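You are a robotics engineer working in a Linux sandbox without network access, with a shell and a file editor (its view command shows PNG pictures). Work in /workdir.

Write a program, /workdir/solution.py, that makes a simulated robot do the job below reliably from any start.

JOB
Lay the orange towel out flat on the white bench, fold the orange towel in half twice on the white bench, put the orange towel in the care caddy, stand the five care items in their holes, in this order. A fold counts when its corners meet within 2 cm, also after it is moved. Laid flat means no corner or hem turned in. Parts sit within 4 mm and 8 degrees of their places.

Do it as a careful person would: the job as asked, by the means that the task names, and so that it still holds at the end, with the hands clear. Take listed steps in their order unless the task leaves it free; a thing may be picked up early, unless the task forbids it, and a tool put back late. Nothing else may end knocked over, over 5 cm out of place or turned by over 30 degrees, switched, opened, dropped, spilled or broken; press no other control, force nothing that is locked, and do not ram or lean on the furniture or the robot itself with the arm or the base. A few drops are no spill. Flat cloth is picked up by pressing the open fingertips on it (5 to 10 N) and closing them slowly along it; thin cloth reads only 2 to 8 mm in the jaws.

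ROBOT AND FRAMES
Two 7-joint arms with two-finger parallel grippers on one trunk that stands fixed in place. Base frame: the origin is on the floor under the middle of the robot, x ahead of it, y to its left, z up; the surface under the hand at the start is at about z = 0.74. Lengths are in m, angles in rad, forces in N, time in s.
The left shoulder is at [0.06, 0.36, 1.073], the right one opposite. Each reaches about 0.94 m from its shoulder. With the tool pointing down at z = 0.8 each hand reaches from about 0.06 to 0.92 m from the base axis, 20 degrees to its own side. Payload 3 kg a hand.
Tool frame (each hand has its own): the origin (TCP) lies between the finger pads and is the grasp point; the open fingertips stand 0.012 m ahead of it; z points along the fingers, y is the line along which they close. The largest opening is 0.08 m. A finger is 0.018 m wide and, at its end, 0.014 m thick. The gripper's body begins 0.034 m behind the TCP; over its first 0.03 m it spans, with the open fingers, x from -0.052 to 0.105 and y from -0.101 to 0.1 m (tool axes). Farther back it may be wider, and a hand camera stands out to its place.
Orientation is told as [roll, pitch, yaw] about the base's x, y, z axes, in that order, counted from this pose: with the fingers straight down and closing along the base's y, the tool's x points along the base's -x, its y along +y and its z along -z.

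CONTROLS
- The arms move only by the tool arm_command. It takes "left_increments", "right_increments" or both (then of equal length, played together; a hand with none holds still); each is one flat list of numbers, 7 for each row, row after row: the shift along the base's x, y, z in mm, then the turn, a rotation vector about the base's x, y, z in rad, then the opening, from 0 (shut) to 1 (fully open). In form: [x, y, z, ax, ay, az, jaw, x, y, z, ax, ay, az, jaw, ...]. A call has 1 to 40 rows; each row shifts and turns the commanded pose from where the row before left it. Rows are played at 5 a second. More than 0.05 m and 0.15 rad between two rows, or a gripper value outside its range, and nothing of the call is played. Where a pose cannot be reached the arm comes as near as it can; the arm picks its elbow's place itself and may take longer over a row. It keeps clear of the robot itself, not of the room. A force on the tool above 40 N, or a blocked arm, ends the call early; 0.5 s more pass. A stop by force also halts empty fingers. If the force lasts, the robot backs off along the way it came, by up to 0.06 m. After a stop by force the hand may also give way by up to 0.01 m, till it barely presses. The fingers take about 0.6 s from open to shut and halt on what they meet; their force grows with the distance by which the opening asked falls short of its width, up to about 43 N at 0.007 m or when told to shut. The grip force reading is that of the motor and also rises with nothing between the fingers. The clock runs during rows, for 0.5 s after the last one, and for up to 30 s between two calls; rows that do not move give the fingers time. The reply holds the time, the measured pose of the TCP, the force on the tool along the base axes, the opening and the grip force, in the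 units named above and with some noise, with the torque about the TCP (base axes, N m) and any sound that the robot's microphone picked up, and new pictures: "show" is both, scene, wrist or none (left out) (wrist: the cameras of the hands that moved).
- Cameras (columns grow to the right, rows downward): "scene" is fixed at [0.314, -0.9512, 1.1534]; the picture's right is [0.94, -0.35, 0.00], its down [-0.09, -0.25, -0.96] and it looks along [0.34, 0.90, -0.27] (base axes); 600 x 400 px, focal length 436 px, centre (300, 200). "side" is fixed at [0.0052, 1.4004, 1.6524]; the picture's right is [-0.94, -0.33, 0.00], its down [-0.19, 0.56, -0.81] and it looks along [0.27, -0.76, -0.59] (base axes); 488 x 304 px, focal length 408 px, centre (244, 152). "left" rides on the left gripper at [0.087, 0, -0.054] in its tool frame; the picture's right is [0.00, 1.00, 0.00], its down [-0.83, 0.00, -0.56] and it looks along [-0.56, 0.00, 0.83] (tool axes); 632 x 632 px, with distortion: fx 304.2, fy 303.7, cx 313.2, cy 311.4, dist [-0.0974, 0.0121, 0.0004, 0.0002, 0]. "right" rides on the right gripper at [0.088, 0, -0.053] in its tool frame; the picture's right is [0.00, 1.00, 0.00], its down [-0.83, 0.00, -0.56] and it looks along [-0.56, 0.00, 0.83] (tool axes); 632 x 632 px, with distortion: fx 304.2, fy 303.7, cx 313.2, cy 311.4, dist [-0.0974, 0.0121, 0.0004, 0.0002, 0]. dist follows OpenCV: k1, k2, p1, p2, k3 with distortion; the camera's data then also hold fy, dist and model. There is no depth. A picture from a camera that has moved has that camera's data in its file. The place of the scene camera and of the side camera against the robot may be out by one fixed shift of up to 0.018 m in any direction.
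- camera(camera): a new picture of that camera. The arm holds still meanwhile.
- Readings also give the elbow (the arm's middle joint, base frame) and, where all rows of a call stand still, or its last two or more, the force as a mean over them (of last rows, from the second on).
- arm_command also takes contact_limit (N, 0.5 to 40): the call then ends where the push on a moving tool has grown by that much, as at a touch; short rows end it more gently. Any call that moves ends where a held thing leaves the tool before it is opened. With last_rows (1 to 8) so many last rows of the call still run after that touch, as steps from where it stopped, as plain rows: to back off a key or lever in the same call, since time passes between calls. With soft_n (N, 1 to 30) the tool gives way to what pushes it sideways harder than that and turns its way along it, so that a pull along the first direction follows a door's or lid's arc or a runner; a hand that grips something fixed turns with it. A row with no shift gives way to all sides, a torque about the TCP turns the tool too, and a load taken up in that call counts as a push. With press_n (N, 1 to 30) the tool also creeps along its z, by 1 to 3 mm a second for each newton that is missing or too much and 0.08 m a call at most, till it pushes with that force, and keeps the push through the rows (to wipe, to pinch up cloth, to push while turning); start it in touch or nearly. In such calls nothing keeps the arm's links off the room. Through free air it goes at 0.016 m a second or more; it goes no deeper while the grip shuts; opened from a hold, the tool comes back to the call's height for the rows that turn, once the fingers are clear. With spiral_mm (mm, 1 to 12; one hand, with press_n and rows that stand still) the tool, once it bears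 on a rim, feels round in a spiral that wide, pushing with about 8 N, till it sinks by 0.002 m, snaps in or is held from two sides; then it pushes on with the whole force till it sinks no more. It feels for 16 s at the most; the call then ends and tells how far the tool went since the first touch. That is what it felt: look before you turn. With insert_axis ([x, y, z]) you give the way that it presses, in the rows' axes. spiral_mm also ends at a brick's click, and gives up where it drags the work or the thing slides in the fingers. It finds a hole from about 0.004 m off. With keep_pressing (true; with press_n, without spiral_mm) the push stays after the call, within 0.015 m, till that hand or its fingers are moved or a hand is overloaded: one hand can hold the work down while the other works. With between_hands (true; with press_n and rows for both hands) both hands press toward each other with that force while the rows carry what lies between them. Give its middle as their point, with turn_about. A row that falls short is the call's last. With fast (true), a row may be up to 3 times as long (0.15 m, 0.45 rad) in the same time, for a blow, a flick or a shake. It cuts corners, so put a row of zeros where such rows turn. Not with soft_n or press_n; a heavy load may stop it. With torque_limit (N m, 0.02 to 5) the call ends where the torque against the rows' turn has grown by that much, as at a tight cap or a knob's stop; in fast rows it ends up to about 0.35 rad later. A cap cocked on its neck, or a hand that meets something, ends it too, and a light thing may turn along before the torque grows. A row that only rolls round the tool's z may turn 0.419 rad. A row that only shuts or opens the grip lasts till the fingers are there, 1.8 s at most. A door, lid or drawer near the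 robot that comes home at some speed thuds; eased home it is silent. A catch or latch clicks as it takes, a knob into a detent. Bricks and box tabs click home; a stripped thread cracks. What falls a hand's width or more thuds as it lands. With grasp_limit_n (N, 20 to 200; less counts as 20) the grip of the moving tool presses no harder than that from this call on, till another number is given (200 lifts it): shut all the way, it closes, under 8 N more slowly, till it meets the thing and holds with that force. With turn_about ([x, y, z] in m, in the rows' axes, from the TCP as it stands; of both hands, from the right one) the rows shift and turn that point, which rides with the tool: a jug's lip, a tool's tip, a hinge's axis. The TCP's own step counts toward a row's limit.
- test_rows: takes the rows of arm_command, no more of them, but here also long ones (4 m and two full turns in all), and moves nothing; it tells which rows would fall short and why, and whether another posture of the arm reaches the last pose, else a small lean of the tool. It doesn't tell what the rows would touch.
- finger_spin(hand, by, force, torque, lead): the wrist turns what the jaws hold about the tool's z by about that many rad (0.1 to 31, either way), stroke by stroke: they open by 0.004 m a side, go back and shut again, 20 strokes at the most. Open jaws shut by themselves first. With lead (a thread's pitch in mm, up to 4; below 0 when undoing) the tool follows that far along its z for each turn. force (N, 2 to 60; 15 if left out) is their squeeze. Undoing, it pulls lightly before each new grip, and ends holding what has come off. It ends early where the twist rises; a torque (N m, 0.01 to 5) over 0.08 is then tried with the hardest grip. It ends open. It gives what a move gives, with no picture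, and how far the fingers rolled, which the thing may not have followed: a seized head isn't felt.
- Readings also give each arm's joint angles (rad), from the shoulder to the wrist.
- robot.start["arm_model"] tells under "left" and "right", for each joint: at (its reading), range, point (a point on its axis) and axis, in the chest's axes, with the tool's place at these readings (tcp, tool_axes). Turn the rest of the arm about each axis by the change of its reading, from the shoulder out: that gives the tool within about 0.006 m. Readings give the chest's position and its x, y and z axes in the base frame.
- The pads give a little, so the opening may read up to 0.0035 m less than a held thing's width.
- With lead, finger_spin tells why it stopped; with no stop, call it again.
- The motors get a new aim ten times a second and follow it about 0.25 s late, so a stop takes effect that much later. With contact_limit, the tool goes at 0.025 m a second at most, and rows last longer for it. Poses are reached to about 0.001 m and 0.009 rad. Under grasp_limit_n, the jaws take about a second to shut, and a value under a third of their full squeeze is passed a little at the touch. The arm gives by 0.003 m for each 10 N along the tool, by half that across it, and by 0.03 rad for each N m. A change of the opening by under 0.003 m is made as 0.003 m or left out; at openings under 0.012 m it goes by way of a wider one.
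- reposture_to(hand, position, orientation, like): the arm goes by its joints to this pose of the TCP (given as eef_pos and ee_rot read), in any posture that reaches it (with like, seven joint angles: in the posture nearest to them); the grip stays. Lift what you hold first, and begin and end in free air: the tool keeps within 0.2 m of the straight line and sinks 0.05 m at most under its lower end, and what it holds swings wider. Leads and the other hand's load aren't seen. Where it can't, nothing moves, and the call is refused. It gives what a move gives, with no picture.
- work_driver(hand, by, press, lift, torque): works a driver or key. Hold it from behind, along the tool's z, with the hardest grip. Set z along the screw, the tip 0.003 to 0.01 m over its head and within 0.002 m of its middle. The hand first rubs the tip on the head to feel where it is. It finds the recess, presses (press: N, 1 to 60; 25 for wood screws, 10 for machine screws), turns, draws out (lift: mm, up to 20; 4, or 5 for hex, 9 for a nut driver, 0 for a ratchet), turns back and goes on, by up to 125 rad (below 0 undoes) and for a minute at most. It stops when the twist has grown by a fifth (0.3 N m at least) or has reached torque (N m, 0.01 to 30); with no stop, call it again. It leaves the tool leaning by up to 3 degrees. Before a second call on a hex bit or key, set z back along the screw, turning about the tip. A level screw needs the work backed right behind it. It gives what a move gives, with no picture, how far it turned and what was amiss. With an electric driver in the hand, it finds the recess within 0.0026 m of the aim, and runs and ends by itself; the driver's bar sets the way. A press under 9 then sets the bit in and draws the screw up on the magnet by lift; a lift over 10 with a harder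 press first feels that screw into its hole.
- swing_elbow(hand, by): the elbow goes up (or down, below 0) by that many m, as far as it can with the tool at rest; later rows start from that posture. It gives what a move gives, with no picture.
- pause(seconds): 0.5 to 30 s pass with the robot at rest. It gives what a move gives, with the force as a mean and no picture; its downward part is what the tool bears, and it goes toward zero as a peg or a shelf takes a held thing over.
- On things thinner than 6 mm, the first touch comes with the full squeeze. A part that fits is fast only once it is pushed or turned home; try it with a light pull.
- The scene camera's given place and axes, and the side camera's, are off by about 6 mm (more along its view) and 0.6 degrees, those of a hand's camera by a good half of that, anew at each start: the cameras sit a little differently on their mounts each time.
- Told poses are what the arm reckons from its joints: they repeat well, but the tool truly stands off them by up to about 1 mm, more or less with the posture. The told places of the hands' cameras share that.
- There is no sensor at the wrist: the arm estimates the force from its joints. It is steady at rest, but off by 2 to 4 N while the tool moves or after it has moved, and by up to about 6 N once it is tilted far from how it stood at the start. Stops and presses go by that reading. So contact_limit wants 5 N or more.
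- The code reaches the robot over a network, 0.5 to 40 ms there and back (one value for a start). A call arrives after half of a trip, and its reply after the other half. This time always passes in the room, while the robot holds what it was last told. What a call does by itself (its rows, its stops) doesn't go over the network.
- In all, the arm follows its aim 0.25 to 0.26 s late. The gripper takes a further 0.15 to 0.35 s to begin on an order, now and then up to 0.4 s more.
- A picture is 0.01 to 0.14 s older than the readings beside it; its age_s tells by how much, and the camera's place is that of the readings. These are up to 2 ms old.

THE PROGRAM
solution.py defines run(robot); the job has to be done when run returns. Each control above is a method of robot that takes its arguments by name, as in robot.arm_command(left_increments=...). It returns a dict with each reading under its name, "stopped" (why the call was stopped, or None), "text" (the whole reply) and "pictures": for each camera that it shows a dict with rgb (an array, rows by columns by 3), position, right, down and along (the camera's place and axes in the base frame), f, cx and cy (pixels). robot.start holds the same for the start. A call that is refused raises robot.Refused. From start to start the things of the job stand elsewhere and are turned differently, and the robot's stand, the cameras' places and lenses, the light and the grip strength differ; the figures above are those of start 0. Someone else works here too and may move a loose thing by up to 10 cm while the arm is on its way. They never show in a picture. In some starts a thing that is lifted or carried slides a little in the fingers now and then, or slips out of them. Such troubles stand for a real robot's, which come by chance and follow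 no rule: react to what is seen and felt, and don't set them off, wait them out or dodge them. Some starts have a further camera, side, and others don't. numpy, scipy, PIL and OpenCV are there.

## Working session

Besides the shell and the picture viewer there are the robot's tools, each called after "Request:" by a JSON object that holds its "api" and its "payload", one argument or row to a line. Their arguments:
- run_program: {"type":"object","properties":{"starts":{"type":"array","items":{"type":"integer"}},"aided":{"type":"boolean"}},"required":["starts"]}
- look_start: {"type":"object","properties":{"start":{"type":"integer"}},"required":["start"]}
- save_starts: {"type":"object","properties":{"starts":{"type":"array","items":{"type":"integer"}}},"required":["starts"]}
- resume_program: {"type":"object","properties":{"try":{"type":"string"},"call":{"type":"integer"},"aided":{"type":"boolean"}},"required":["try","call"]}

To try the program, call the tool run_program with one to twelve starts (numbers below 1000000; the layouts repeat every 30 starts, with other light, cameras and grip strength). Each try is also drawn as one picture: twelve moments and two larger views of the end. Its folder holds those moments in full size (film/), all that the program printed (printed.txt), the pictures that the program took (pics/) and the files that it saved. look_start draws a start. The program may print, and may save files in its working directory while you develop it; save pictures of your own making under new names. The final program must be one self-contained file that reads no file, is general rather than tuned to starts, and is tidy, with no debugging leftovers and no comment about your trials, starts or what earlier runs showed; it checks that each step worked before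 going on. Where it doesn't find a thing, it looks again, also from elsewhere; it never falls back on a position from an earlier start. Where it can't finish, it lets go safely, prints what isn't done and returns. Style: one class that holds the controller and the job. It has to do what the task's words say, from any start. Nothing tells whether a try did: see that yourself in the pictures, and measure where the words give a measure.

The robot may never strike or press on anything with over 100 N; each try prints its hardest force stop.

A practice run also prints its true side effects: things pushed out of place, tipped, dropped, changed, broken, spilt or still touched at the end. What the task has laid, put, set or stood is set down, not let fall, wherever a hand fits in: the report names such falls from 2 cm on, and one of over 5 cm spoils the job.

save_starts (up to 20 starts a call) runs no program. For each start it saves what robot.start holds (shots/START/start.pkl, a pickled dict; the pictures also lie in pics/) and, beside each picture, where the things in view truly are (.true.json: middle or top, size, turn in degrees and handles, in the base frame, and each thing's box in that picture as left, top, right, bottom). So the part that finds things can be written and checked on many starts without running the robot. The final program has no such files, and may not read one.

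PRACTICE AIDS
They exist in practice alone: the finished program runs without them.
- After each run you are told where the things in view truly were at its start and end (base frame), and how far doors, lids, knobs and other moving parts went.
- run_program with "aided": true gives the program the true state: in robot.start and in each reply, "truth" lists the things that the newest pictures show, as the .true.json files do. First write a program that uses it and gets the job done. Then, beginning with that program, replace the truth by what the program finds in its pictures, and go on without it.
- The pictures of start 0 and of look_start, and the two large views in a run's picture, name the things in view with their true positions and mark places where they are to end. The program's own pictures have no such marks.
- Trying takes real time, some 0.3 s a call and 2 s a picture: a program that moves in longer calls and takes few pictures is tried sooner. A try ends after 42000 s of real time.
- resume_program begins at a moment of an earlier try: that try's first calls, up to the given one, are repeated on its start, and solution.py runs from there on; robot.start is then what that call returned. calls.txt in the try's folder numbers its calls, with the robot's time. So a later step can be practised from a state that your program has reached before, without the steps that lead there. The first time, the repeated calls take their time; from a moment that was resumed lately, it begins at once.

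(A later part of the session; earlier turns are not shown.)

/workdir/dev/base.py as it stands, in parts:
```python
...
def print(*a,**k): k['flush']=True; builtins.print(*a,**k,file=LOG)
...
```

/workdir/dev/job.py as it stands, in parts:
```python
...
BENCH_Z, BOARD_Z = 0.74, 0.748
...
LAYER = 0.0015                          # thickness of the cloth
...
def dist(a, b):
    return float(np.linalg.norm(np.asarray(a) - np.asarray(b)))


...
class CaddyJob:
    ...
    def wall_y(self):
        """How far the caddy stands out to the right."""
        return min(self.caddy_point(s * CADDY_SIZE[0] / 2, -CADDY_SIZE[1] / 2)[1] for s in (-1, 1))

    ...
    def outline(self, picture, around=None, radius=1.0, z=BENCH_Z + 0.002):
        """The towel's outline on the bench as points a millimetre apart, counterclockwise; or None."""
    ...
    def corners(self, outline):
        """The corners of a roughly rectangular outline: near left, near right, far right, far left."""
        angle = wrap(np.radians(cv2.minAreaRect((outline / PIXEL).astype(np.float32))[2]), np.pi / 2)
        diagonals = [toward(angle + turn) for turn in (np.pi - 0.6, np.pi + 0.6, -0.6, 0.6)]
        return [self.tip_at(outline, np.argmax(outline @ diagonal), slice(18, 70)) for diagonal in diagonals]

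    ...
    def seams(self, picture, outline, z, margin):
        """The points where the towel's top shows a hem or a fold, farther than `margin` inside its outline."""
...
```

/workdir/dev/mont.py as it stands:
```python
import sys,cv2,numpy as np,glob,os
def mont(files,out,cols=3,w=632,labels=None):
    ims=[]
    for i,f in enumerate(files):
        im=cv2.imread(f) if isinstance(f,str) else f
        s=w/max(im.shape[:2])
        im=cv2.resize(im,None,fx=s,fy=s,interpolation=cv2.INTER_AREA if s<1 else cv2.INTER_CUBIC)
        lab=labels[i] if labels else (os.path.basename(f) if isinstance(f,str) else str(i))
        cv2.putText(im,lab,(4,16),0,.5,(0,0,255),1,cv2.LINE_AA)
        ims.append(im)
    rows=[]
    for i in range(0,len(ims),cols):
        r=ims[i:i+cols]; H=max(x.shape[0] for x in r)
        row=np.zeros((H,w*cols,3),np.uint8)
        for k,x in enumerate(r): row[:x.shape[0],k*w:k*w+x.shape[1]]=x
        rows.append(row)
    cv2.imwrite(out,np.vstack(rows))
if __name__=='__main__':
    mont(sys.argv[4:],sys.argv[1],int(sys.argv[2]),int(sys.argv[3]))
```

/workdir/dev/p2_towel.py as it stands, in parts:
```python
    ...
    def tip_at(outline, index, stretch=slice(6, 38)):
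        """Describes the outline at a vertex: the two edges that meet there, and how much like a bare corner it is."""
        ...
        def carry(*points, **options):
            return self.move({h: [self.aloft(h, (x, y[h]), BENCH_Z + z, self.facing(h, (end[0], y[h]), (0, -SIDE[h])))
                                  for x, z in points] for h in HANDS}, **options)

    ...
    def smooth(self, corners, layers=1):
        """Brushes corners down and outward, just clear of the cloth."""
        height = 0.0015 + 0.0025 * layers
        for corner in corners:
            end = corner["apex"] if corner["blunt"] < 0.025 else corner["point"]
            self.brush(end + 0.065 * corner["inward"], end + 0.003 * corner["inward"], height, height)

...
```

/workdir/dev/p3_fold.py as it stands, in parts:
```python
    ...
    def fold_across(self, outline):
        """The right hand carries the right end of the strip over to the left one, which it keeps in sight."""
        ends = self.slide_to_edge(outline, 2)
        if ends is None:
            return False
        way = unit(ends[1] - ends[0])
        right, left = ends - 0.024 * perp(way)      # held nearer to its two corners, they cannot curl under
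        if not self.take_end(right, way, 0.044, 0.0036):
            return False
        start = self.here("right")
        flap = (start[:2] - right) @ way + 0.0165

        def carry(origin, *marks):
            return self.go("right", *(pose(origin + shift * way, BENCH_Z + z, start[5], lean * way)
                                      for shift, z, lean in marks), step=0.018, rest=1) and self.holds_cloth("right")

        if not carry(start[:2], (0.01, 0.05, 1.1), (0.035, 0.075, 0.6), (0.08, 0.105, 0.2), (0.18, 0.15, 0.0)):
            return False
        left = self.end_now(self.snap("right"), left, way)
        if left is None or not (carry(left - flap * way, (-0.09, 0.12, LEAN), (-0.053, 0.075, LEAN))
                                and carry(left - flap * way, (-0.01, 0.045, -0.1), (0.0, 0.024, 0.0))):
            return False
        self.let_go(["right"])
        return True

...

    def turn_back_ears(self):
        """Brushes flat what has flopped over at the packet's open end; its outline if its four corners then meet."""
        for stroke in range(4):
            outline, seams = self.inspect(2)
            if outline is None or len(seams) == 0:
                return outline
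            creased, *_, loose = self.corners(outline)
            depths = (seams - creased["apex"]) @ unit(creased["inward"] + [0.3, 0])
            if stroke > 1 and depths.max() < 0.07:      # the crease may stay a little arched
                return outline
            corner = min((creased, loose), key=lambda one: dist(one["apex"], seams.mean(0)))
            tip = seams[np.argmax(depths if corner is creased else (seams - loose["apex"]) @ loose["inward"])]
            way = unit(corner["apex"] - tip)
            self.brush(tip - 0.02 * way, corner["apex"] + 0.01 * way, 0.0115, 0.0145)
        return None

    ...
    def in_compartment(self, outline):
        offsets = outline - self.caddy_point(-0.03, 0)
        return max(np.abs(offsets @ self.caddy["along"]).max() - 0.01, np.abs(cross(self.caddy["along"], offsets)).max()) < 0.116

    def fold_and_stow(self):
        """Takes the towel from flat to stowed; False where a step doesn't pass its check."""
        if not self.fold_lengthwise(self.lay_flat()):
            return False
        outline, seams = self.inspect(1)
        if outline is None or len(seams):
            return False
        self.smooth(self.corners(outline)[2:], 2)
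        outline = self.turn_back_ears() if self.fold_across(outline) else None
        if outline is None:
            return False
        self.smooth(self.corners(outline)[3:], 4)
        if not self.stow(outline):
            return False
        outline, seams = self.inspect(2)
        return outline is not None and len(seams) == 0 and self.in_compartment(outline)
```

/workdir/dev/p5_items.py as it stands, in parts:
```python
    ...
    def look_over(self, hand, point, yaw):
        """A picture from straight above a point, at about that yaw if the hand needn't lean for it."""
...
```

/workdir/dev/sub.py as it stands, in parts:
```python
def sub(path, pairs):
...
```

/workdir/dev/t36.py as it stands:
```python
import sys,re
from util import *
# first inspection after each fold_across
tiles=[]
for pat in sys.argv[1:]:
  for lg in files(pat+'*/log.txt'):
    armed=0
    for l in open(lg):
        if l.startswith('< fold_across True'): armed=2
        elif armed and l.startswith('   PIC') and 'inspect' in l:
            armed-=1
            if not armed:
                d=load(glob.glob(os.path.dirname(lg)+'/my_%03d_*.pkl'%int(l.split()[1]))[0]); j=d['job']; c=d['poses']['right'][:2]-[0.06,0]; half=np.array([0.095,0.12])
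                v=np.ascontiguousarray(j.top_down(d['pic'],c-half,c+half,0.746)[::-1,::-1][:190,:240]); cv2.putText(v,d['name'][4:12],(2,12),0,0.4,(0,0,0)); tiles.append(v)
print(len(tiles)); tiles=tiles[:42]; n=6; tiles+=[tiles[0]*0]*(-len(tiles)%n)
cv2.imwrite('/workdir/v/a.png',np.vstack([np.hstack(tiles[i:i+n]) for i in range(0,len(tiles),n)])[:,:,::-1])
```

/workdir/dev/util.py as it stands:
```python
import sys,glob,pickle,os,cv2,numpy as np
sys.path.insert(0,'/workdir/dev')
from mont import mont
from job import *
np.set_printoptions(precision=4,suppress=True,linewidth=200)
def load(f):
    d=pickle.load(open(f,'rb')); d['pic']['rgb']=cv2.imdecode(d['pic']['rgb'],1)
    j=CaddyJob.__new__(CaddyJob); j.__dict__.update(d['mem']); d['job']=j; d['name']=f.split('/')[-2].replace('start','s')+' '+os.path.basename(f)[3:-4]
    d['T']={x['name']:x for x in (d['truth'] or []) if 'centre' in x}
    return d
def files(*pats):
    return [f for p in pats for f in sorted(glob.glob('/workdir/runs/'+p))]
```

View /workdir/v/a.png

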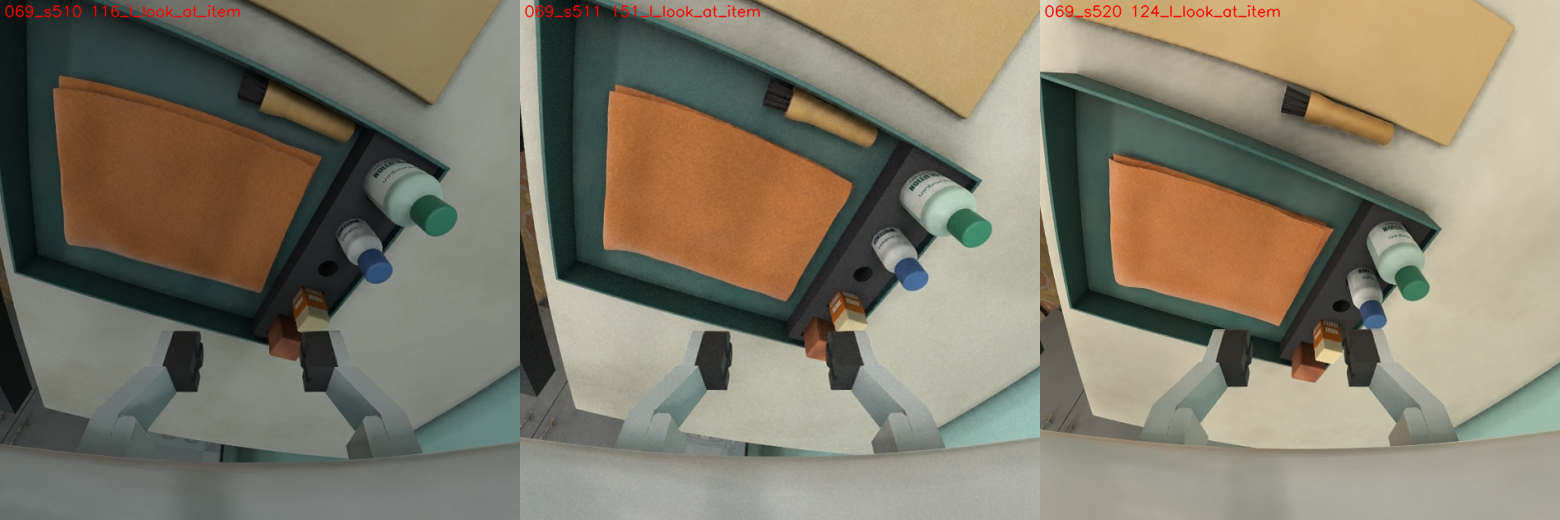

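```bash
cd /workdir/dev; cat t25.py t37.py; cd ../runs; ls -d 0[56]* | cut -c1-3 | uniq -c | tr '\n' ' '; echo; grep -c CHECK 06*/log.txt | grep -v ':0' | tr '\n' ' ' | sed 's/\/log.txt//g'; ls 069_start531 | sed 's/my_[0-9]*_//' | sort | uniq -c | sort -rn | head -20
```

```text
import sys
from util import *
tiles = []
for f in files(*[a + '*/my_*_inspect.pkl' for a in sys.argv[2:]]):
    d = load(f); p = d['pic']; j = d['job']
    if abs(d['poses']['right'][2] - 1.01) > 0.02: continue
    T = np.array(d['T']['orange towel']['own_corners'])
    kind = 2 if np.ptp(T[:, 1]) > 0.2 else 6 if T[:, 1].mean() > j.wall_y() else 4
    if kind != int(sys.argv[1]): continue
    c = d['poses']['right'][:2] - [0.06, 0]; half = np.array([0.12, 0.22 if kind == 2 else 0.12]); low = c - half
    v = j.top_down(p, low, c + half, 0.74 + 0.0015 * kind).copy()
    shade = np.log(v[..., 0].astype(np.float32) + 4)
    dark = cv2.GaussianBlur(shade, (0, 0), 3) - cv2.GaussianBlur(shade, (0, 0), 0.8)
    dark *= cv2.distanceTransform(j.orange(v).astype(np.uint8), cv2.DIST_L2, 3) > 6
    g = np.clip(128 + dark * 3000, 0, 255).astype(np.uint8)
    v = np.hstack([v[::-1, ::-1], np.dstack([g] * 3)[::-1, ::-1]])
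    v = np.ascontiguousarray(v); cv2.putText(v, d['name'][4:12], (2, 12), 0, 0.4, (0, 0, 0)); tiles.append(v[:240, :int(4000 * half[1])])
n = 2 if sys.argv[1] == '2' else 3
print(len(tiles)); tiles = tiles[:12]; tiles += [tiles[0] * 0] * (-len(tiles) % n)
cv2.imwrite('/workdir/v/a.png', np.vstack([np.hstack(tiles[i:i + n]) for i in range(0, len(tiles), n)])[:, :, ::-1])
import sys
from util import *
# close-ups of the own corners in each inspection: KIND RUNS
tiles = []
for f in files(*[a + '*/my_*_inspect.pkl' for a in sys.argv[2:]]):
    d = load(f); p = d['pic']; j = d['job']
    if abs(d['poses']['right'][2] - 1.01) > 0.02: continue
    T = np.array(d['T']['orange towel']['own_corners'])
    kind = 2 if np.ptp(T[:, 1]) > 0.2 else 6 if T[:, 1].mean() > j.wall_y() else 4
    if kind != int(sys.argv[1]): continue
    for G in ([T[T[:,1]>T[:,1].mean()], T[T[:,1]<T[:,1].mean()]] if kind == 2 else [T]):
        c = G[:, :2].mean(0); low = c - 0.05
        v = np.ascontiguousarray(j.top_down(p, low, c + 0.05, 0.74 + 0.0015 * kind, cell=0.0005)[:200,:200][::-1, ::-1])
        e = max(dist(a, b) for a, b in combinations(G, 2))
        for q in G: cv2.circle(v, tuple((199 - (q[:2] - low)[::-1] / 0.0005).round().astype(int).tolist()), 2, (0, 0, 255), -1)
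        cv2.putText(v, d['name'][5:12] + ' %.0f z%.0f' % (1000 * e, 1000 * np.ptp(G[:, 2])), (2, 12), 0, 0.45, (255, 0, 0) if e > 0.019 else (0, 0, 0)); tiles.append(v)
n = 7; print(len(tiles)); tiles = tiles[:35]; tiles += [tiles[0] * 0] * (-len(tiles) % n)
cv2.imwrite('/workdir/v/a.png', np.vstack([np.hstack(tiles[i:i + n]) for i in range(0, len(tiles), n)])[:, :, ::-1])
      1 050       1 051       1 052       1 053       1 054       1 055       1 056       1 057       1 058       1 059       1 060       1 061      12 062       1 063      12 064       1 065       1 066       1 067       1 068      12 069 
062_start450:3 062_start451:3 062_start452:3 062_start453:3 062_start454:3 062_start455:3 062_start456:3 062_start458:3 062_start463:3 062_start468:3 062_start470:3 062_start472:3 063_start454:4 064_start480:24 064_start481:11 064_start483:20 064_start486:7 064_start490:7 064_start493:3 064_start494:11 064_start496:20 064_start498:3 064_start500:20 064_start501:7 065_start490:4 066_start490:3 067_start490:3 068_start490:3 069_start510:4 069_start511:3 069_start512:4 069_start513:4 069_start516:4 069_start520:4 069_start523:3 069_start524:8 069_start526:4 069_start528:4 069_start530:4 069_start531:10      37 l_find_items.pkl
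     20 r_inspect.pkl
     14 r_lowest_point.pkl
     12 r_take.pkl
     12 r_lay_flat.pkl
      9 r_slide_to_edge.pkl
      9 l_look_at_item.pkl
      7 r_open_out.pkl
      7 l_lowest_point.pkl
      5 l_insert.pkl
      4 l_take.pkl
      3 r_lies_on_top.pkl
      2 r_hem_middle.pkl
      2 r_fold_across.pkl
      2 l_look_for_caddy.pkl
      2 l_hem_middle.pkl
      1 solution.py
      1 r_survey.pkl
      1 r_measure_edge.pkl
      1 r_look_for_bench.pkl
```

```bash
cd /workdir/runs; grep -E 'STATE fold|CHECK' 069*/log.txt | sed 's/069_start//; s/\/log.txt:/ /; s/ | .*//; s/ w .*//; s/STATE //' | paste - - | awk '{$1=$1};1' | sed 's/\[ /[/g; s/ [0-9]* CHECK [12] / => /' | cut -c1-170
```

```text
510 fold1 L [-13 -2 0]=13 R [-5 -6 0]=8 in [8 -397 0]=397 out [0 -393 0]=393 z [0 0 0 0] => worst 13 s0
510 fold2 L [-13 -3 0]=13 R [-4 4 -1]=6 in [-1 3 10]=10 out [-10 -4 11]=15 z [0 10 11 0] => worst 17 s1228
510 fold2 L [-13 -4 0]=14 R [-5 3 -2]=6 in [-1 3 9]=10 out [-9 -4 11]=15 z [0 9 11 0] => worst 17 s0
510 fold2 L [-2 -10 4]=11 R [-2 1 0]=2 in [-5 5 -16]=17 out [-5 -6 -12]=14 z [20 4 4 16] => worst 17 s0
511 fold1 L [-7 0 -2]=7 R [-3 -2 0]=4 in [3 -394 0]=394 out [-1 -392 -2]=392 z [5 5 5 7] => worst 7 s0
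511 fold2 L [-6 -1 -1]=6 R [-3 -3 2]=5 in [9 -4 8]=13 out [6 -2 5]=8 z [0 8 6 1] => worst 13 s0
511 fold2 L [-2 2 0]=3 R [-2 -1 -2]=3 in [-1 -3 -9]=10 out [-1 0 -7]=7 z [13 4 6 13] => worst 10 s0
512 fold1 L [-5 0 -1]=5 R [-4 -2 -5]=7 in [-2 -397 0]=397 out [-3 -395 4]=395 z [0 0 5 1] => worst 7 s0
512 fold2 L [-5 -1 -2]=5 R [-4 0 3]=5 in [-7 4 6]=10 out [-8 3 1]=9 z [0 6 3 2] => worst 13 s952
512 fold2 L [-5 0 -2]=5 R [-3 0 3]=4 in [-6 4 6]=9 out [-8 4 1]=9 z [0 6 3 2] => worst 12 s0
512 fold2 L [-3 0 6]=7 R [-3 2 -1]=4 in [-2 1 -8]=8 out [-2 -1 -1]=2 z [12 4 5 6] => worst 8 s0
513 fold1 L [-3 -3 -1]=4 R [-8 -1 -4]=9 in [1 -396 0]=396 out [6 -398 3]=398 z [0 0 4 1] => worst 9 s0
513 fold2 L [-3 -3 -1]=4 R [0 -5 9]=10 in [2 -4 12]=13 out [-1 -2 2]=3 z [0 12 3 1] => worst 13 s1465
513 fold2 L [-3 -3 -1]=4 R [-1 -3 8]=9 in [2 -3 11]=12 out [0 -3 2]=4 z [0 11 3 1] => worst 12 s0
513 fold2 L [-3 -1 7]=8 R [-7 3 -3]=8 in [-8 6 -11]=15 out [-4 2 -1]=5 z [15 4 7 8] => worst 15 s0
516 fold1 L [-4 -4 -2]=6 R [-8 -11 0]=14 in [-6 -398 0]=398 out [-2 -391 -2]=391 z [0 0 0 2] => worst 14 s0
516 fold2 L [-5 -4 -1]=6 R [-1 4 4]=6 in [-1 -1 17]=17 out [-5 -9 12]=16 z [0 17 13 1] => worst 18 s1234
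516 fold2 L [-4 -4 -1]=6 R [-2 5 1]=5 in [-2 0 14]=14 out [-4 -9 12]=16 z [0 14 13 1] => worst 16 s0
516 fold2 L [-4 -1 4]=6 R [-2 2 0]=3 in [-7 5 -12]=15 out [-9 2 -8]=12 z [16 4 4 12] => worst 15 s0
520 fold1 L [-3 -6 -2]=7 R [-5 -8 -5]=11 in [-3 -396 0]=396 out [-1 -394 3]=394 z [0 0 5 2] => worst 11 s0
520 fold2 L [-2 -6 -2]=7 R [2 0 5]=5 in [2 4 15]=16 out [-2 -2 8]=8 z [0 15 10 2] => worst 16 s944
520 fold2 L [-3 -6 -2]=7 R [1 -1 6]=6 in [2 4 16]=17 out [-2 -1 8]=8 z [0 16 10 2] => worst 17 s0
520 fold2 L [-8 -1 3]=9 R [-3 2 -1]=4 in [1 1 -8]=8 out [-4 -2 -4]=6 z [12 4 5 9] => worst 9 s0
523 fold1 L [-4 4 0]=6 R [-6 -2 -1]=6 in [2 -398 0]=398 out [4 -392 1]=392 z [0 0 1 0] => worst 6 s0
523 fold2 L [-5 3 0]=6 R [-4 -2 0]=4 in [1 -2 9]=9 out [0 3 9]=9 z [0 9 9 0] => worst 10 s0
523 fold2 L [-1 4 4]=6 R [-2 -4 -1]=5 in [0 -10 -11]=15 out [1 -2 -6]=6 z [15 4 5 11] => worst 15 s0
524 fold1 L [-6 -8 -2]=10 R [-16 -13 -13]=24 in [-13 -398 0]=398 out [-3 -393 11]=393 z [0 0 13 2] => worst 24 s0
524 fold2 L [-6 -8 -2]=10 R [-19 -2 11]=22 in [-18 -19 16]=31 out [-5 -25 3]=26 z [0 16 5 2] => worst 39 s1494
524 fold2 L [-12 -4 -2]=13 R [-1 6 11]=13 in [11 -15 11]=22 out [0 -25 -2]=25 z [0 11 0 2] => worst 25 bad
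524 fold1 L [-7 2 0]=7 R [-4 -1 -1]=4 in [5 -398 1]=398 out [2 -395 2]=395 z [0 1 2 0] => worst 7 s0
524 fold2 L [-7 2 0]=7 R [-6 -15 26]=31 in [-1 -16 33]=37 out [-2 1 7]=7 z [0 33 7 0] => worst 37 s1807
524 fold2 L [-4 1 -1]=4 R [-20 -4 6]=21 in [-29 0 10]=31 out [-13 5 3]=14 z [0 10 4 1] => worst 34 s171
524 fold2 L [-4 1 -1]=4 R [-6 -5 3]=8 in [-15 -1 6]=16 out [-13 5 2]=14 z [0 6 3 1] => worst 20 s182
524 fold2 L [-5 1 -1]=5 R [-23 4 8]=25 in [-31 9 11]=34 out [-13 6 2]=14 z [0 11 3 1] => worst 39 s107
526 fold1 L [-20 -17 -1]=26 R [-4 -2 -4]=6 in [12 -379 4]=379 out [-4 -394 7]=394 z [0 4 8 1] => worst 26 s0
526 fold2 L [-19 -17 0]=25 R [1 -5 1]=5 in [16 10 6]=20 out [-4 -2 5]=7 z [0 6 5 0] => worst 25 s1153
526 fold2 L [-19 -17 0]=25 R [-9 2 2]=9 in [6 18 7]=20 out [-4 -1 5]=6 z [0 7 5 0] => worst 25 s0
526 fold2 L [-15 -18 14]=27 R [-2 -1 -2]=3 in [5 20 -18]=27 out [-8 3 -2]=9 z [23 5 7 9] => worst 27 s0
528 fold1 L [4 7 -12]=14 R [30 -1 -13]=33 in [-1 -394 8]=394 out [-27 -386 9]=387 z [0 8 21 12] => worst 33 s0
528 fold2 L [2 7 -10]=12 R [19 -8 13]=24 in [-2 -8 15]=17 out [-19 7 -8]=22 z [0 15 2 10] => worst 24 s1169
528 fold2 L [2 7 -10]=12 R [11 -5 11]=16 in [-9 -5 12]=16 out [-18 7 -9]=21 z [0 12 1 10] => worst 21 s0
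528 fold2 L [1 7 10]=12 R [-10 20 -8]=24 in [-12 1 -11]=16 out [-1 -12 7]=14 z [15 4 12 5] => worst 24 s0
530 fold1 L [-2 -4 -2]=5 R [-11 -7 -2]=13 in [-7 -395 0]=395 out [2 -392 0]=392 z [0 0 2 2] => worst 13 s0
530 fold2 L [-2 -5 -2]=6 R [-9 3 6]=11 in [-10 7 10]=16 out [-3 -1 2]=4 z [0 10 4 2] => worst 16 s731
530 fold2 L [-2 -4 -2]=5 R [-8 3 4]=9 in [-9 6 8]=13 out [-3 -1 2]=4 z [0 8 4 2] => worst 13 s0
530 fold2 L [-4 -2 8]=9 R [-3 0 -3]=4 in [-5 2 -12]=13 out [-6 0 -1]=6 z [16 4 7 8] => worst 13 s0
531 fold1 L [-4 2 -1]=5 R [-6 -3 0]=7 in [-4 -395 0]=395 out [-2 -390 -1]=390 z [0 0 0 1] => worst 7 s0
531 fold2 L [-4 2 -2]=5 R [-5 1 0]=5 in [-12 -3 16]=20 out [-11 -2 14]=18 z [0 16 16 2] => worst 21 s1171
531 fold2 L [-5 2 -2]=6 R [-26 15 -1]=30 in [-31 13 12]=36 out [-10 0 11]=15 z [0 12 13 2] => worst 40 s132
531 fold2 L [-5 2 -2]=6 R [-26 15 -1]=30 in [-31 13 12]=36 out [-10 0 11]=15 z [0 12 13 2] => worst 40 s85
531 fold2 L [-5 2 -2]=6 R [-26 15 -1]=30 in [-31 13 12]=36 out [-10 0 11]=15 z [0 12 13 2] => worst 40 s103
531 fold1 L [-7 6 2]=9 R [-5 1 0]=5 in [1 -398 -2]=398 out [-1 -393 0]=393 z [2 0 0 0] => worst 9 s0
531 fold2 L [-8 5 1]=9 R [-17 -12 18]=28 in [-12 -15 27]=33 out [-3 2 10]=11 z [1 28 10 0] => worst 36 s86
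531 fold2 L [-8 6 1]=10 R [-18 -9 18]=27 in [-13 -12 27]=32 out [-3 3 10]=11 z [1 28 10 0] => worst 36 s41
531 fold2 L [-7 6 1]=9 R [-17 -7 17]=25 in [-13 -10 26]=31 out [-3 3 10]=11 z [1 27 10 0] => worst 34 s25
531 fold2 L [2 1 2]=3 R [-4 -1 -1]=4 in [-5 -2 -12]=13 out [1 0 -9]=9 z [16 4 5 14] => worst 13 s0
```

```bash
cd /workdir/dev; cat p[0-9]_*.py > job.py; python3 t37.py 6 069 062 064
```

```text
43
```

View /workdir/v/a.png

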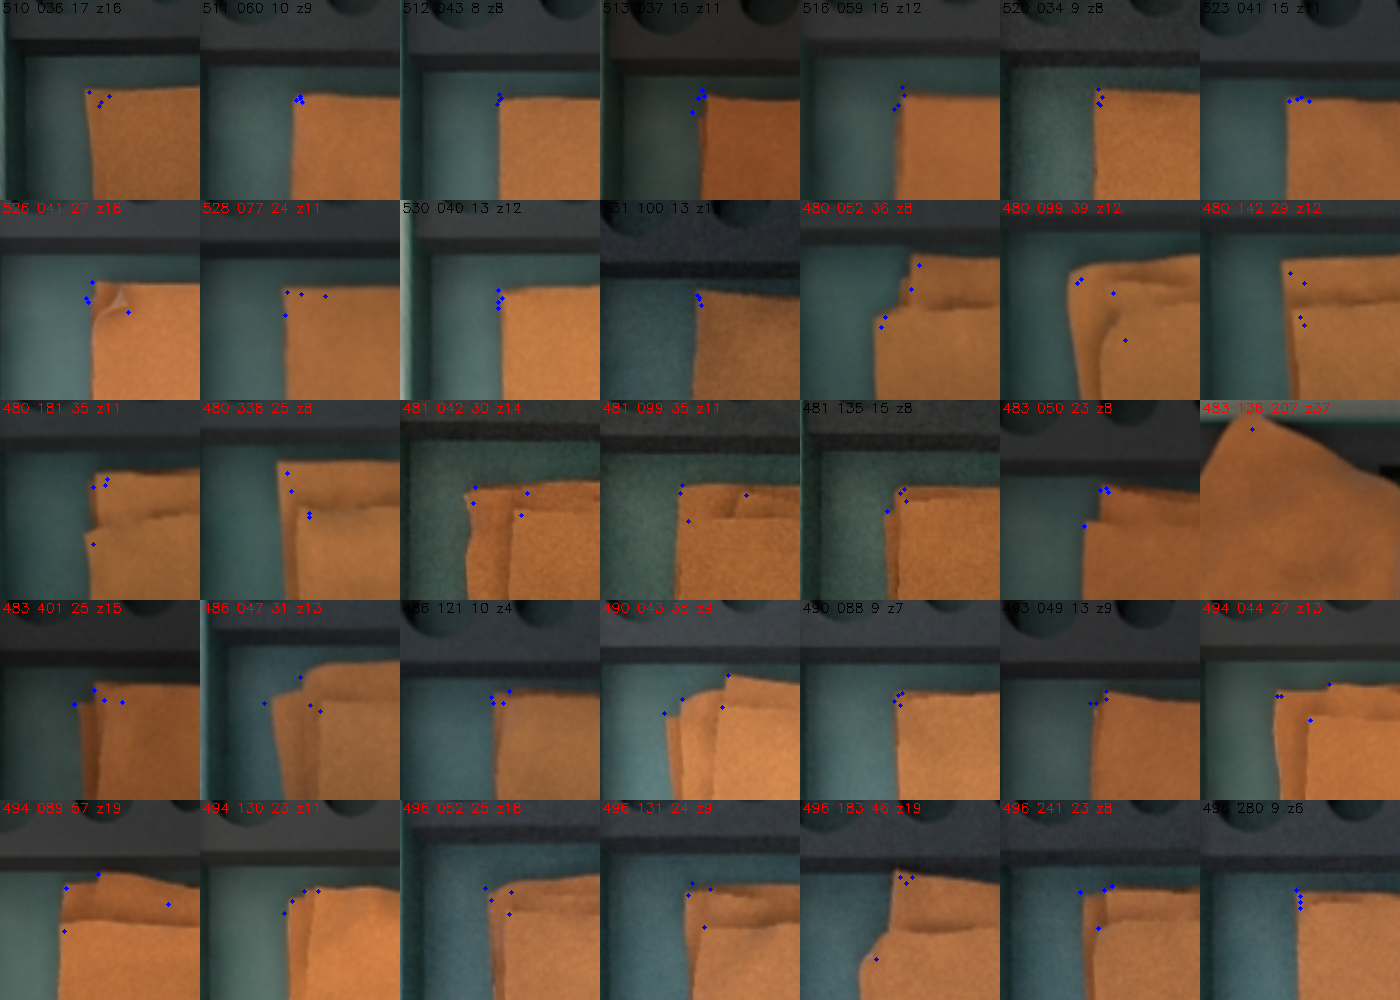

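```bash
cd /workdir/dev; cat > t39.py <<'E'
import sys
from util import *
rows=[]
for f in files(*[a + '*/my_*_inspect.pkl' for a in sys.argv[2:]]):
    d = load(f); p = d['pic']; j = d['job']
    if abs(d['poses']['right'][2] - 1.01) > 0.02: continue
    T = np.array(d['T']['orange towel']['own_corners'])
    kind = 2 if np.ptp(T[:, 1]) > 0.2 else 6 if T[:, 1].mean() > j.wall_y() else 4
    if kind != int(sys.argv[1]): continue
    z = 0.74+0.0015*kind
    o = j.outline(p, z=z); s = j.seams(p, o, z, 0.005); C = j.corners(o)
    for G in ([T[T[:,1]>T[:,1].mean()], T[T[:,1]<T[:,1].mean()]] if kind == 2 else [T]):
        if len(G)<2: continue
        e = max(dist(a, b) for a, b in combinations(G, 2))
        c = min(C, key=lambda c: dist(c['apex'], G[:,:2].mean(0)))
        near = s[np.linalg.norm(s-c['apex'],axis=1)<0.06]
        depth = np.sort(cdist(near,o).min(1))[-min(6,len(near))] if len(near) else 0
        alld = np.sort(cdist(s,o).min(1))[-min(6,len(s))] if len(s) else 0
        rows.append((e, '%s e%.0f d%.0f b%.0f A%.0f'%(d['name'][5:12],1000*e,1000*depth,1000*c['blunt'],1000*alld)))
rows.sort()
print(' | '.join(r[1] for r in rows))
E
python3 t39.py 2 062 064 069
```

```text
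511 046 e4 d0 b4 A11 | 496 035 e4 d0 b2 A0 | 486 028 e4 d0 b4 A14 | 486 028 e4 d0 b6 A14 | 524 075 e4 d0 b3 A0 | 513 023 e4 d0 b1 A0 | 531 027 e5 d0 b2 A0 | 530 026 e5 d0 b4 A0 | 500 121 e5 d0 b5 A0 | 512 029 e5 d0 b3 A17 | 531 084 e5 d0 b6 A0 | 481 121 e5 d0 b2 A0 | 483 152 e5 d0 b7 A0 | 500 159 e5 d0 b5 A0 | 523 029 e6 d0 b6 A0 | 483 031 e6 d0 b1 A0 | 480 035 e6 d0 b2 A11 | 481 025 e6 d0 b2 A0 | 516 045 e6 d0 b5 A0 | 481 080 e6 d0 b3 A0 | 526 027 e6 d0 b1 A17 | 483 152 e6 d0 b3 A0 | 496 197 e6 d0 b3 A7 | 523 029 e6 d0 b5 A0 | 481 080 e7 d0 b7 A0 | 490 076 e7 d0 b0 A0 | 512 029 e7 d0 b1 A17 | 531 027 e7 d0 b8 A0 | 500 195 e7 d0 b4 A0 | 494 025 e7 d0 b2 A7 | 520 020 e7 d0 b1 A0 | 501 071 e7 d0 b1 A0 | 490 024 e7 d0 b5 A0 | 511 046 e7 d0 b2 A11 | 524 075 e7 d0 b5 A0 | 510 020 e8 d0 b6 A0 | 496 197 e8 d0 b4 A7 | 483 117 e8 d0 b5 A13 | 500 121 e8 d0 b7 A0 | 500 083 e8 d0 b2 A0 | 480 321 e8 d0 b1 A10 | 481 121 e9 d0 b0 A0 | 496 268 e9 d0 b2 A16 | 496 222 e9 d0 b4 A24 | 513 023 e9 d0 b1 A0 | 496 166 e9 d0 b5 A0 | 496 268 e9 d0 b2 A16 | 500 195 e9 d0 b3 A0 | 531 084 e9 d0 b5 A0 | 480 275 e9 d0 b2 A0 | 500 046 e9 d0 b3 A0 | 500 159 e10 d0 b3 A0 | 501 023 e10 d0 b5 A0 | 493 037 e10 d0 b2 A0 | 480 125 e10 d0 b5 A18 | 490 024 e10 d0 b7 A0 | 524 023 e10 d0 b3 A5 | 480 035 e10 d0 b1 A11 | 498 030 e10 d0 b2 A0 | 480 162 e10 d0 b9 A10 | 520 020 e11 d0 b8 A0 | 480 125 e11 d0 b1 A18 | 483 117 e11 d0 b4 A13 | 500 046 e11 d0 b3 A0 | 494 070 e11 d0 b0 A15 | 490 076 e12 d0 b2 A0 | 494 118 e12 d0 b4 A0 | 501 023 e12 d0 b2 A0 | 483 031 e12 d0 b0 A0 | 483 240 e13 d0 b2 A0 | 498 030 e13 d0 b4 A0 | 510 020 e13 d0 b1 A0 | 530 026 e13 d0 b4 A0 | 480 080 e14 d0 b9 A7 | 516 045 e14 d0 b9 A0 | 500 083 e14 d0 b5 A0 | 480 321 e14 d0 b1 A10 | 493 037 e14 d0 b2 A0 | 486 107 e14 d0 b10 A0 | 528 063 e14 d0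 b1 A23 | 480 162 e15 d0 b2 A10 | 494 118 e16 d0 b3 A0 | 496 114 e16 d0 b5 A0 | 496 114 e16 d0 b2 A0 | 496 035 e17 d0 b2 A0 | 501 071 e17 d0 b4 A0 | 483 389 e18 d0 b1 A23 | 480 275 e18 d0 b3 A0 | 494 025 e18 d0 b3 A7 | 486 107 e18 d0 b2 A0 | 481 025 e19 d0 b1 A0 | 483 316 e20 d0 b1 A0 | 496 222 e21 d14 b2 A24 | 494 070 e21 d15 b7 A15 | 483 316 e22 d0 b2 A0 | 500 026 e22 d6 b5 A17 | 496 166 e24 d0 b2 A0 | 524 023 e24 d0 b7 A5 | 526 027 e26 d0 b2 A17 | 480 080 e28 d7 b0 A7 | 483 240 e30 d0 b2 A0 | 528 063 e33 d19 b4 A23 | 500 026 e33 d0 b0 A17 | 483 389 e35 d22 b1 A23
```

```bash
cd /workdir/dev; python3 t39.py 4 062 069 | cut -c1-2500; echo; python3 t39.py 6 062 064 069; python3 t36.py 069
```

```text
523 035 e10 d0 b3 A8 | 513 031 e12 d5 b1 A8 | 512 037 e12 d6 b5 A9 | 512 035 e13 d7 b6 A72 | 513 029 e13 d31 b1 A73 | 511 052 e13 d5 b3 A5 | 530 034 e13 d6 b4 A10 | 516 053 e16 d6 b2 A6 | 520 026 e16 d27 b3 A72 | 530 032 e16 d10 b4 A66 | 520 028 e17 d0 b2 A0 | 510 028 e17 d6 b4 A6 | 510 026 e17 d6 b4 A65 | 516 051 e18 d22 b2 A72 | 524 085 e20 d12 b10 A36 | 531 033 e21 d18 b6 A72 | 528 071 e21 d0 b4 A5 | 528 069 e24 d20 b4 A72 | 524 033 e25 d29 b17 A73 | 526 033 e25 d31 b3 A73 | 526 035 e25 d0 b7 A9 | 531 094 e34 d8 b2 A14 | 524 083 e34 d25 b10 A25 | 531 092 e36 d6 b3 A14 | 531 090 e36 d13 b3 A17 | 524 081 e37 d36 b5 A64 | 524 087 e39 d26 b9 A31 | 524 031 e39 d41 b3 A61 | 531 035 e40 d21 b1 A21 | 531 037 e40 d22 b1 A22 | 531 039 e40 d19 b1 A20

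512 043 e8 d5 b1 A5 | 520 034 e9 d0 b1 A6 | 490 088 e9 d6 b2 A6 | 496 280 e9 d8 b2 A8 | 511 060 e10 d5 b3 A5 | 486 121 e10 d6 b4 A6 | 498 044 e12 d5 b3 A5 | 493 049 e13 d6 b4 A6 | 530 040 e13 d0 b1 A0 | 531 100 e13 d5 b0 A5 | 500 207 e15 d6 b7 A6 | 516 059 e15 d6 b3 A6 | 523 041 e15 d5 b2 A6 | 513 037 e15 d6 b3 A6 | 481 135 e15 d6 b8 A7 | 501 083 e17 d7 b4 A7 | 510 036 e17 d0 b0 A6 | 496 241 e23 d10 b6 A15 | 494 130 e23 d6 b10 A6 | 483 050 e23 d8 b7 A14 | 496 131 e24 d22 b5 A23 | 528 077 e24 d5 b2 A5 | 480 338 e25 d23 b2 A27 | 496 052 e25 d12 b4 A15 | 483 401 e25 d11 b9 A11 | 500 138 e26 d24 b8 A25 | 494 044 e27 d16 b4 A16 | 526 041 e27 d10 b2 A10 | 480 142 e29 d26 b2 A26 | 481 042 e30 d20 b2 A20 | 486 047 e31 d14 b14 A27 | 500 104 e33 d5 b12 A19 | 480 181 e35 d25 b3 A25 | 481 099 e35 d19 b3 A19 | 480 052 e36 d28 b3 A28 | 500 063 e37 d23 b10 A23 | 490 043 e38 d5 b19 A11 | 480 099 e39 d22 b5 A26 | 500 176 e42 d24 b1 A24 | 496 183 e46 d29 b0 A29 | 501 046 e48 d5 b1 A20 | 494 089 e57 d28 b13 A28 | 483 136 e207 d6 b7 A62
14
```

View /workdir/v/a.png

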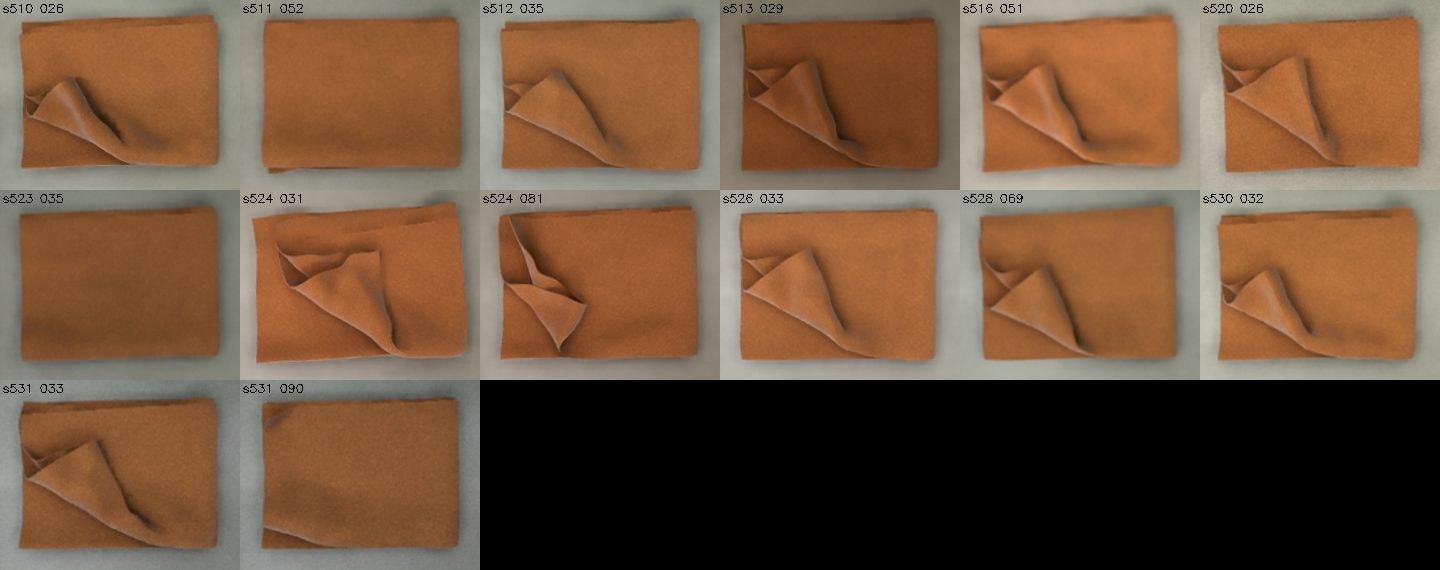

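```bash
cd /workdir/runs; ls 069_start531 | grep -v '^my_'; cat ../dev/e35.py; grep -n 'turn_back_ears\|> brush' 069_start531/log.txt | head -5;  grep -n '< fold_across' 069_start5{31,26,28}/log.txt; sed -n '689,740p' 069_start516/log.txt | sed 's/ Q .*//' | grep -v 'fit_edges' | cut -c1-150 | head -40
```

```text
calls.txt
film
film.png
log.txt
pics
printed.txt
solution.py
def watch(job):
    lf, fo = Dev.lay_flat, Dev.inspect
    def lay_flat(self):
        o = lf(self); tstate(self, 'flat', None); print('flat at %.0f' % self.state['time_s']); return o
    def inspect(self, folds):
        o, neat = fo(self, folds); tstate(self, 'fold%d' % folds, None); e = -1
        if self.thing('orange towel') and getattr(self, 'T0', None):
            T = np.array(self.thing('orange towel')['own_corners'])[self.T0]
            e = max(dist(T[a], T[b]) for a, b in (((0, 3), (1, 2)) if folds == 1 else combinations(range(4), 2)))
        log('CHECK', folds, 'worst %.0f' % (1000 * e), o is not None, neat); print('folds', folds, 'worst %.0f' % (1000 * e), 'neat' if neat else 'untidy' if o is not None else 'bad')
        return o, neat
    Dev.lay_flat, Dev.inspect = lay_flat, inspect
def marks(self, picture, outline, z, margin):
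    low, high = outline.min(0) - 0.01, outline.max(0) + 0.01
    shade = np.log(self.top_down(picture, low, high, z)[..., 0].astype(np.float32) + 4)
    lines = np.abs(cv2.GaussianBlur(shade, (0, 0), 2.5) - cv2.GaussianBlur(shade, (0, 0), 1.2))
    cloth = cv2.fillPoly(np.zeros(shade.shape, np.uint8), [np.rint((outline - low)[:, ::-1] / PIXEL).astype(np.int32)], 1)
    inside = PIXEL * cv2.distanceTransform(cloth, cv2.DIST_L2, 3) > margin
    return low + PIXEL * np.argwhere(inside & (lines > max(0.035, 8 * np.median(lines[inside]))))
def experiment(job):
    watch(job)
    for h in (0.0115, 0.0115):
        o, neat = job.inspect(2)
        if neat: break
        m = marks(job, job.snap('right'), o, BENCH_Z + 0.012, 0.013)
        corner = job.corners(o)[0]['apex']; inward = job.corners(o)[0]['inward']
        tip = m[np.argmax((m - corner) @ unit(inward + [0.3, 0]))]; log('TIP', tip, corner)
        way = unit(corner - tip); z = BENCH_Z + TIP + h
        job.jaw['right'] = 0.0
        yaw = job.yaw_for('right', tip, perp(way), 1.0)
        job.travel('right', pose(tip - 0.02 * way, z + 0.03, yaw), BENCH_Z + 0.1)
        job.go('right', pose(tip - 0.02 * way, z, yaw), pose((tip + corner) / 2, z + 0.003, yaw), pose(corner + 0.01 * way, z + 0.003, yaw), pose(corner + 0.01 * way, z + 0.03, yaw), step=0.012)
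    else: job.inspect(2)
183:> brush [ 0.483 -0.095] [ 0.439 -0.051] 0.0040 0.0040 
187:> brush [ 0.482 -0.392] [ 0.438 -0.436] 0.0040 0.0040 
191:> brush [ 0.679 -0.395] [ 0.721 -0.441] 0.0040 0.0040 
195:> brush [ 0.683 -0.096] [ 0.727 -0.052] 0.0040 0.0040 
242:> brush [ 0.512 -0.398] [ 0.554 -0.443] 0.0065 0.0065 
069_start531/log.txt:284:< fold_across True t=406 #196 real=1124
069_start531/log.txt:793:< fold_across True t=1204 #538 real=3716
069_start526/log.txt:275:< fold_across True t=408 #187 real=1190
069_start528/log.txt:616:< fold_across True t=1013 #446 real=3065
> stand mini 
      #466 t=909.1 l[ 0.421  0.659  1.099 -0.003  0.002  0.003] F[0.3, -1.2, 1.6] w0.0799 g0 
      #467 t=913.6 r[ 0.317  0.249  0.896  0.001 -0.002 -0.037] F[2.1, 0.5, 1.7] w0.0422 g0 
   PIC 97 #468 right look_at_item ([[0.509, 0.227, 0.745], [0.512, 0.225, 0.745], [0.521, 0.222, 0.753], [0.516, 0.222, 0.758]], 0.27)
> set_upright mini [0.226 0.243 0.761] 3.9794 
      #469 t=920.4 r[0.249 0.249 0.93  0.355 0.39  3.232] F[3.6, -1.1, 0.0] w0.0320 g0 
      TEXT ['right hand out of reach, approached as far as the arm can: row 30 (row 30: the arm would meet the other arm; short by 0.002 m and 0.122 r
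      #470 t=921.7 r[0.249 0.249 0.93  0.356 0.385 3.241] F[3.7, -0.5, -0.6] w0.0411 g0 
      TEXT ['right hand out of reach, approached as far as the arm can: row 1 (row 1: the arm would meet the other arm; short by 0.002 m and 0.07 rad)
> draw_out mini [0.226 0.243 0.761] 3.9794 <(504, 3)> 
      #471 t=924.6 r[ 0.258  0.282  0.866 -0.008  0.002  2.412] F[1.2, -1.0, 1.3] w0.0000 g16 
      #472 t=925.7 r[0.259 0.283 0.807 0.002 0.005 2.412] F[2.6, -0.4, 1.3] w0.0000 g15 
      #473 t=928.5 r[ 0.259  0.283  0.779  0.005 -0.002  2.411] F[1.8, 1.7, 1.1] w0.0000 g15 {'contact_limit': 5}
      TEXT ["stopped in row 12 (right hand): the force on the tool changed by as much as was asked; the commanded pose now lies on the row's line, as 
      #474 t=930.7 r[0.226 0.282 0.78  0.007 0.003 2.41 ] F[2.3, 0.6, 5.5] w0.0000 g15 {'press_n': 5}
      #475 t=932.0 r[ 0.227  0.281  0.876  0.    -0.003  2.401] F[0.6, 0.3, 1.6] w0.0000 g15 
      TEXT ['heard: thud, thud']
< draw_out None t=932 #475 real=2303
< set_upright None t=932 #475 real=2303
< stand False t=932 #475 real=2303
      #476 t=936.6 r[ 0.42  -0.519  1.101  0.002  0.005  0.005] F[1.3, 0.9, 1.5] w0.0799 g0 
      #477 t=941.4 r[ 0.419 -0.519  1.101  0.005  0.003  0.005] F[2.6, 1.0, 1.8] w0.0799 g0 {'hand': 'right', 'position': [0.4196, -0.5192, 1.1007], '
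      #478 t=944.9 l[ 0.496  0.194  1.11  -0.299 -0.001  0.002] F[0.3, 0.0, 1.4] w0.0799 g0 
   PIC 98 #479 left find_items ([[0.509, 0.227, 0.745], [0.512, 0.225, 0.745], [0.521, 0.222, 0.753], [0.516, 0.222, 0.758]], 0.27)
      #480 t=947.2 l[ 0.427  0.331  1.11  -0.3   -0.001  0.002] F[0.8, -0.8, 1.1] w0.0799 g0 
   PIC 99 #481 left find_items ([[0.509, 0.227, 0.745], [0.512, 0.225, 0.745], [0.521, 0.222, 0.753], [0.516, 0.222, 0.758]], 0.27)
      #482 t=949.3 l[ 0.517  0.432  1.11  -0.3   -0.001  0.002] F[-1.0, 0.2, 0.8] w0.0799 g0 
   PIC 100 #483 left find_items ([[0.509, 0.227, 0.745], [0.512, 0.225, 0.745], [0.521, 0.222, 0.753], [0.516, 0.222, 0.758]], 0.27)
      #484 t=952.7 l[ 0.596  0.254  1.11  -0.299 -0.001  0.002] F[0.2, -0.5, 2.4] w0.0799 g0 
   PIC 101 #485 left find_items ([[0.509, 0.227, 0.745], [0.512, 0.225, 0.745], [0.521, 0.222, 0.753], [0.516, 0.222, 0.758]], 0.27)
      #486 t=955.4 l[ 0.417  0.091  1.11  -0.303  0.002 -0.007] F[0.2, 0.4, 0.9] w0.0799 g0 
   PIC 102 #487 left find_items ([[0.509, 0.227, 0.745], [0.512, 0.225, 0.745], [0.521, 0.222, 0.753], [0.516, 0.222, 0.758]], 0.27)
      #488 t=959.2 l[ 0.456  0.57   1.11  -0.302  0.     0.   ] F[-0.1, 0.1, 2.7] w0.0799 g0 
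   PIC 103 #489 left find_items ([[0.509, 0.227, 0.745], [0.512, 0.225, 0.745], [0.521, 0.222, 0.753], [0.516, 0.222, 0.758]], 0.27)
      #490 t=961.6 l[ 0.698  0.391  1.11  -0.3    0.    -0.   ] F[-0.3, 0.2, 1.9] w0.0799 g0 
   PIC 104 #491 left find_items ([[0.509, 0.227, 0.745], [0.512, 0.225, 0.745], [0.521, 0.222, 0.753], [0.516, 0.222, 0.758]], 0.27)
      #492 t=965.8 l[ 0.447 -0.077  1.11  -0.297 -0.001 -0.002] F[-1.9, -1.2, 2.9] w0.0799 g0 
   PIC 105 #493 left find_items ([[0.509, 0.227, 0.745], [0.512, 0.225, 0.745], [0.521, 0.222, 0.753], [0.516, 0.222, 0.758]], 0.27)
ERRS gree[-1  2 -7] ceda[-4  1 -6] sued[-4  3 -3] roun[-3  3  0] CADDY [-2.7  3.1]
      #494 t=970.2 l[ 0.42   0.661  1.099 -0.     0.003  0.007] F[1.4, -0.1, 0.0] w0.0799 g0 
```

```bash
cd /workdir/dev; cat sub.py; cp p3_fold.py old_p3_v4.txt; cp p5_items.py old_p5_v3.txt; cp p2_towel.py old_p2_v6.txt
python3 - <<'E'
from sub import sub
sub('p3_fold.py', [
('''        if left is None or not (carry(left - flap * way, (-0.09, 0.12, LEAN), (-0.053, 0.075, LEAN))
                                and carry''','''        if left is None or not (carry(left - flap * way, (-0.09, 0.12, 0.0), (-0.053, 0.075, 0.0))
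                                and carry'''),
('''    def turn_back_ears(self):''','''    def layers_meet(self, corner, layers):
        """Whether a picture from straight above a corner shows no layer that stops short of it or is turned in."""
        z = BENCH_Z + LAYER * layers
        picture = self.look_over("right", np.r_[corner["apex"], z], 0.0)
        outline = self.outline(picture, corner["apex"], 0.07, z)
        if outline is None or self.tip_at(outline, np.argmin(outline @ corner["inward"]), slice(18, 45))["blunt"] > 0.012:
            return False
        return not (np.linalg.norm(self.seams(picture, outline, z, 0.012) - corner["apex"], axis=1) < 0.05).any()

    def neaten(self, corner, layers):
        """Brushes a corner of the folded towel down until its layers are seen to meet."""
        for _ in range(2):
            self.smooth([corner], layers)
            if self.layers_meet(corner, layers):
                return True
        return False

    def turn_back_ears(self):'''),
(('''        if outline is None or len(seams):
            return False
        self.smooth(self.corners(outline)[2:], 2)''','''self.in_compartment(outline)'''),'''@@'''),
])
E
grep -n '@@' -B6 -A6 p3_fold.py
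```

```text
def sub(path, pairs):
    s=open(path).read()
    for a,b in pairs:
        if isinstance(a,tuple):
            i=s.index(a[0]); j=s.index(a[1],i); s=s[:i]+b+s[j:]
        else:
            assert s.count(a)==1,(a,s.count(a)); s=s.replace(a,b)
    open(path,'w').write(s)
219-
220-    def fold_and_stow(self):
221-        """Takes the towel from flat to stowed; False where a step doesn't pass its check."""
222-        if not self.fold_lengthwise(self.lay_flat()):
223-            return False
224-        outline, seams = self.inspect(1)
225:@@self.in_compartment(outline)
226-
```

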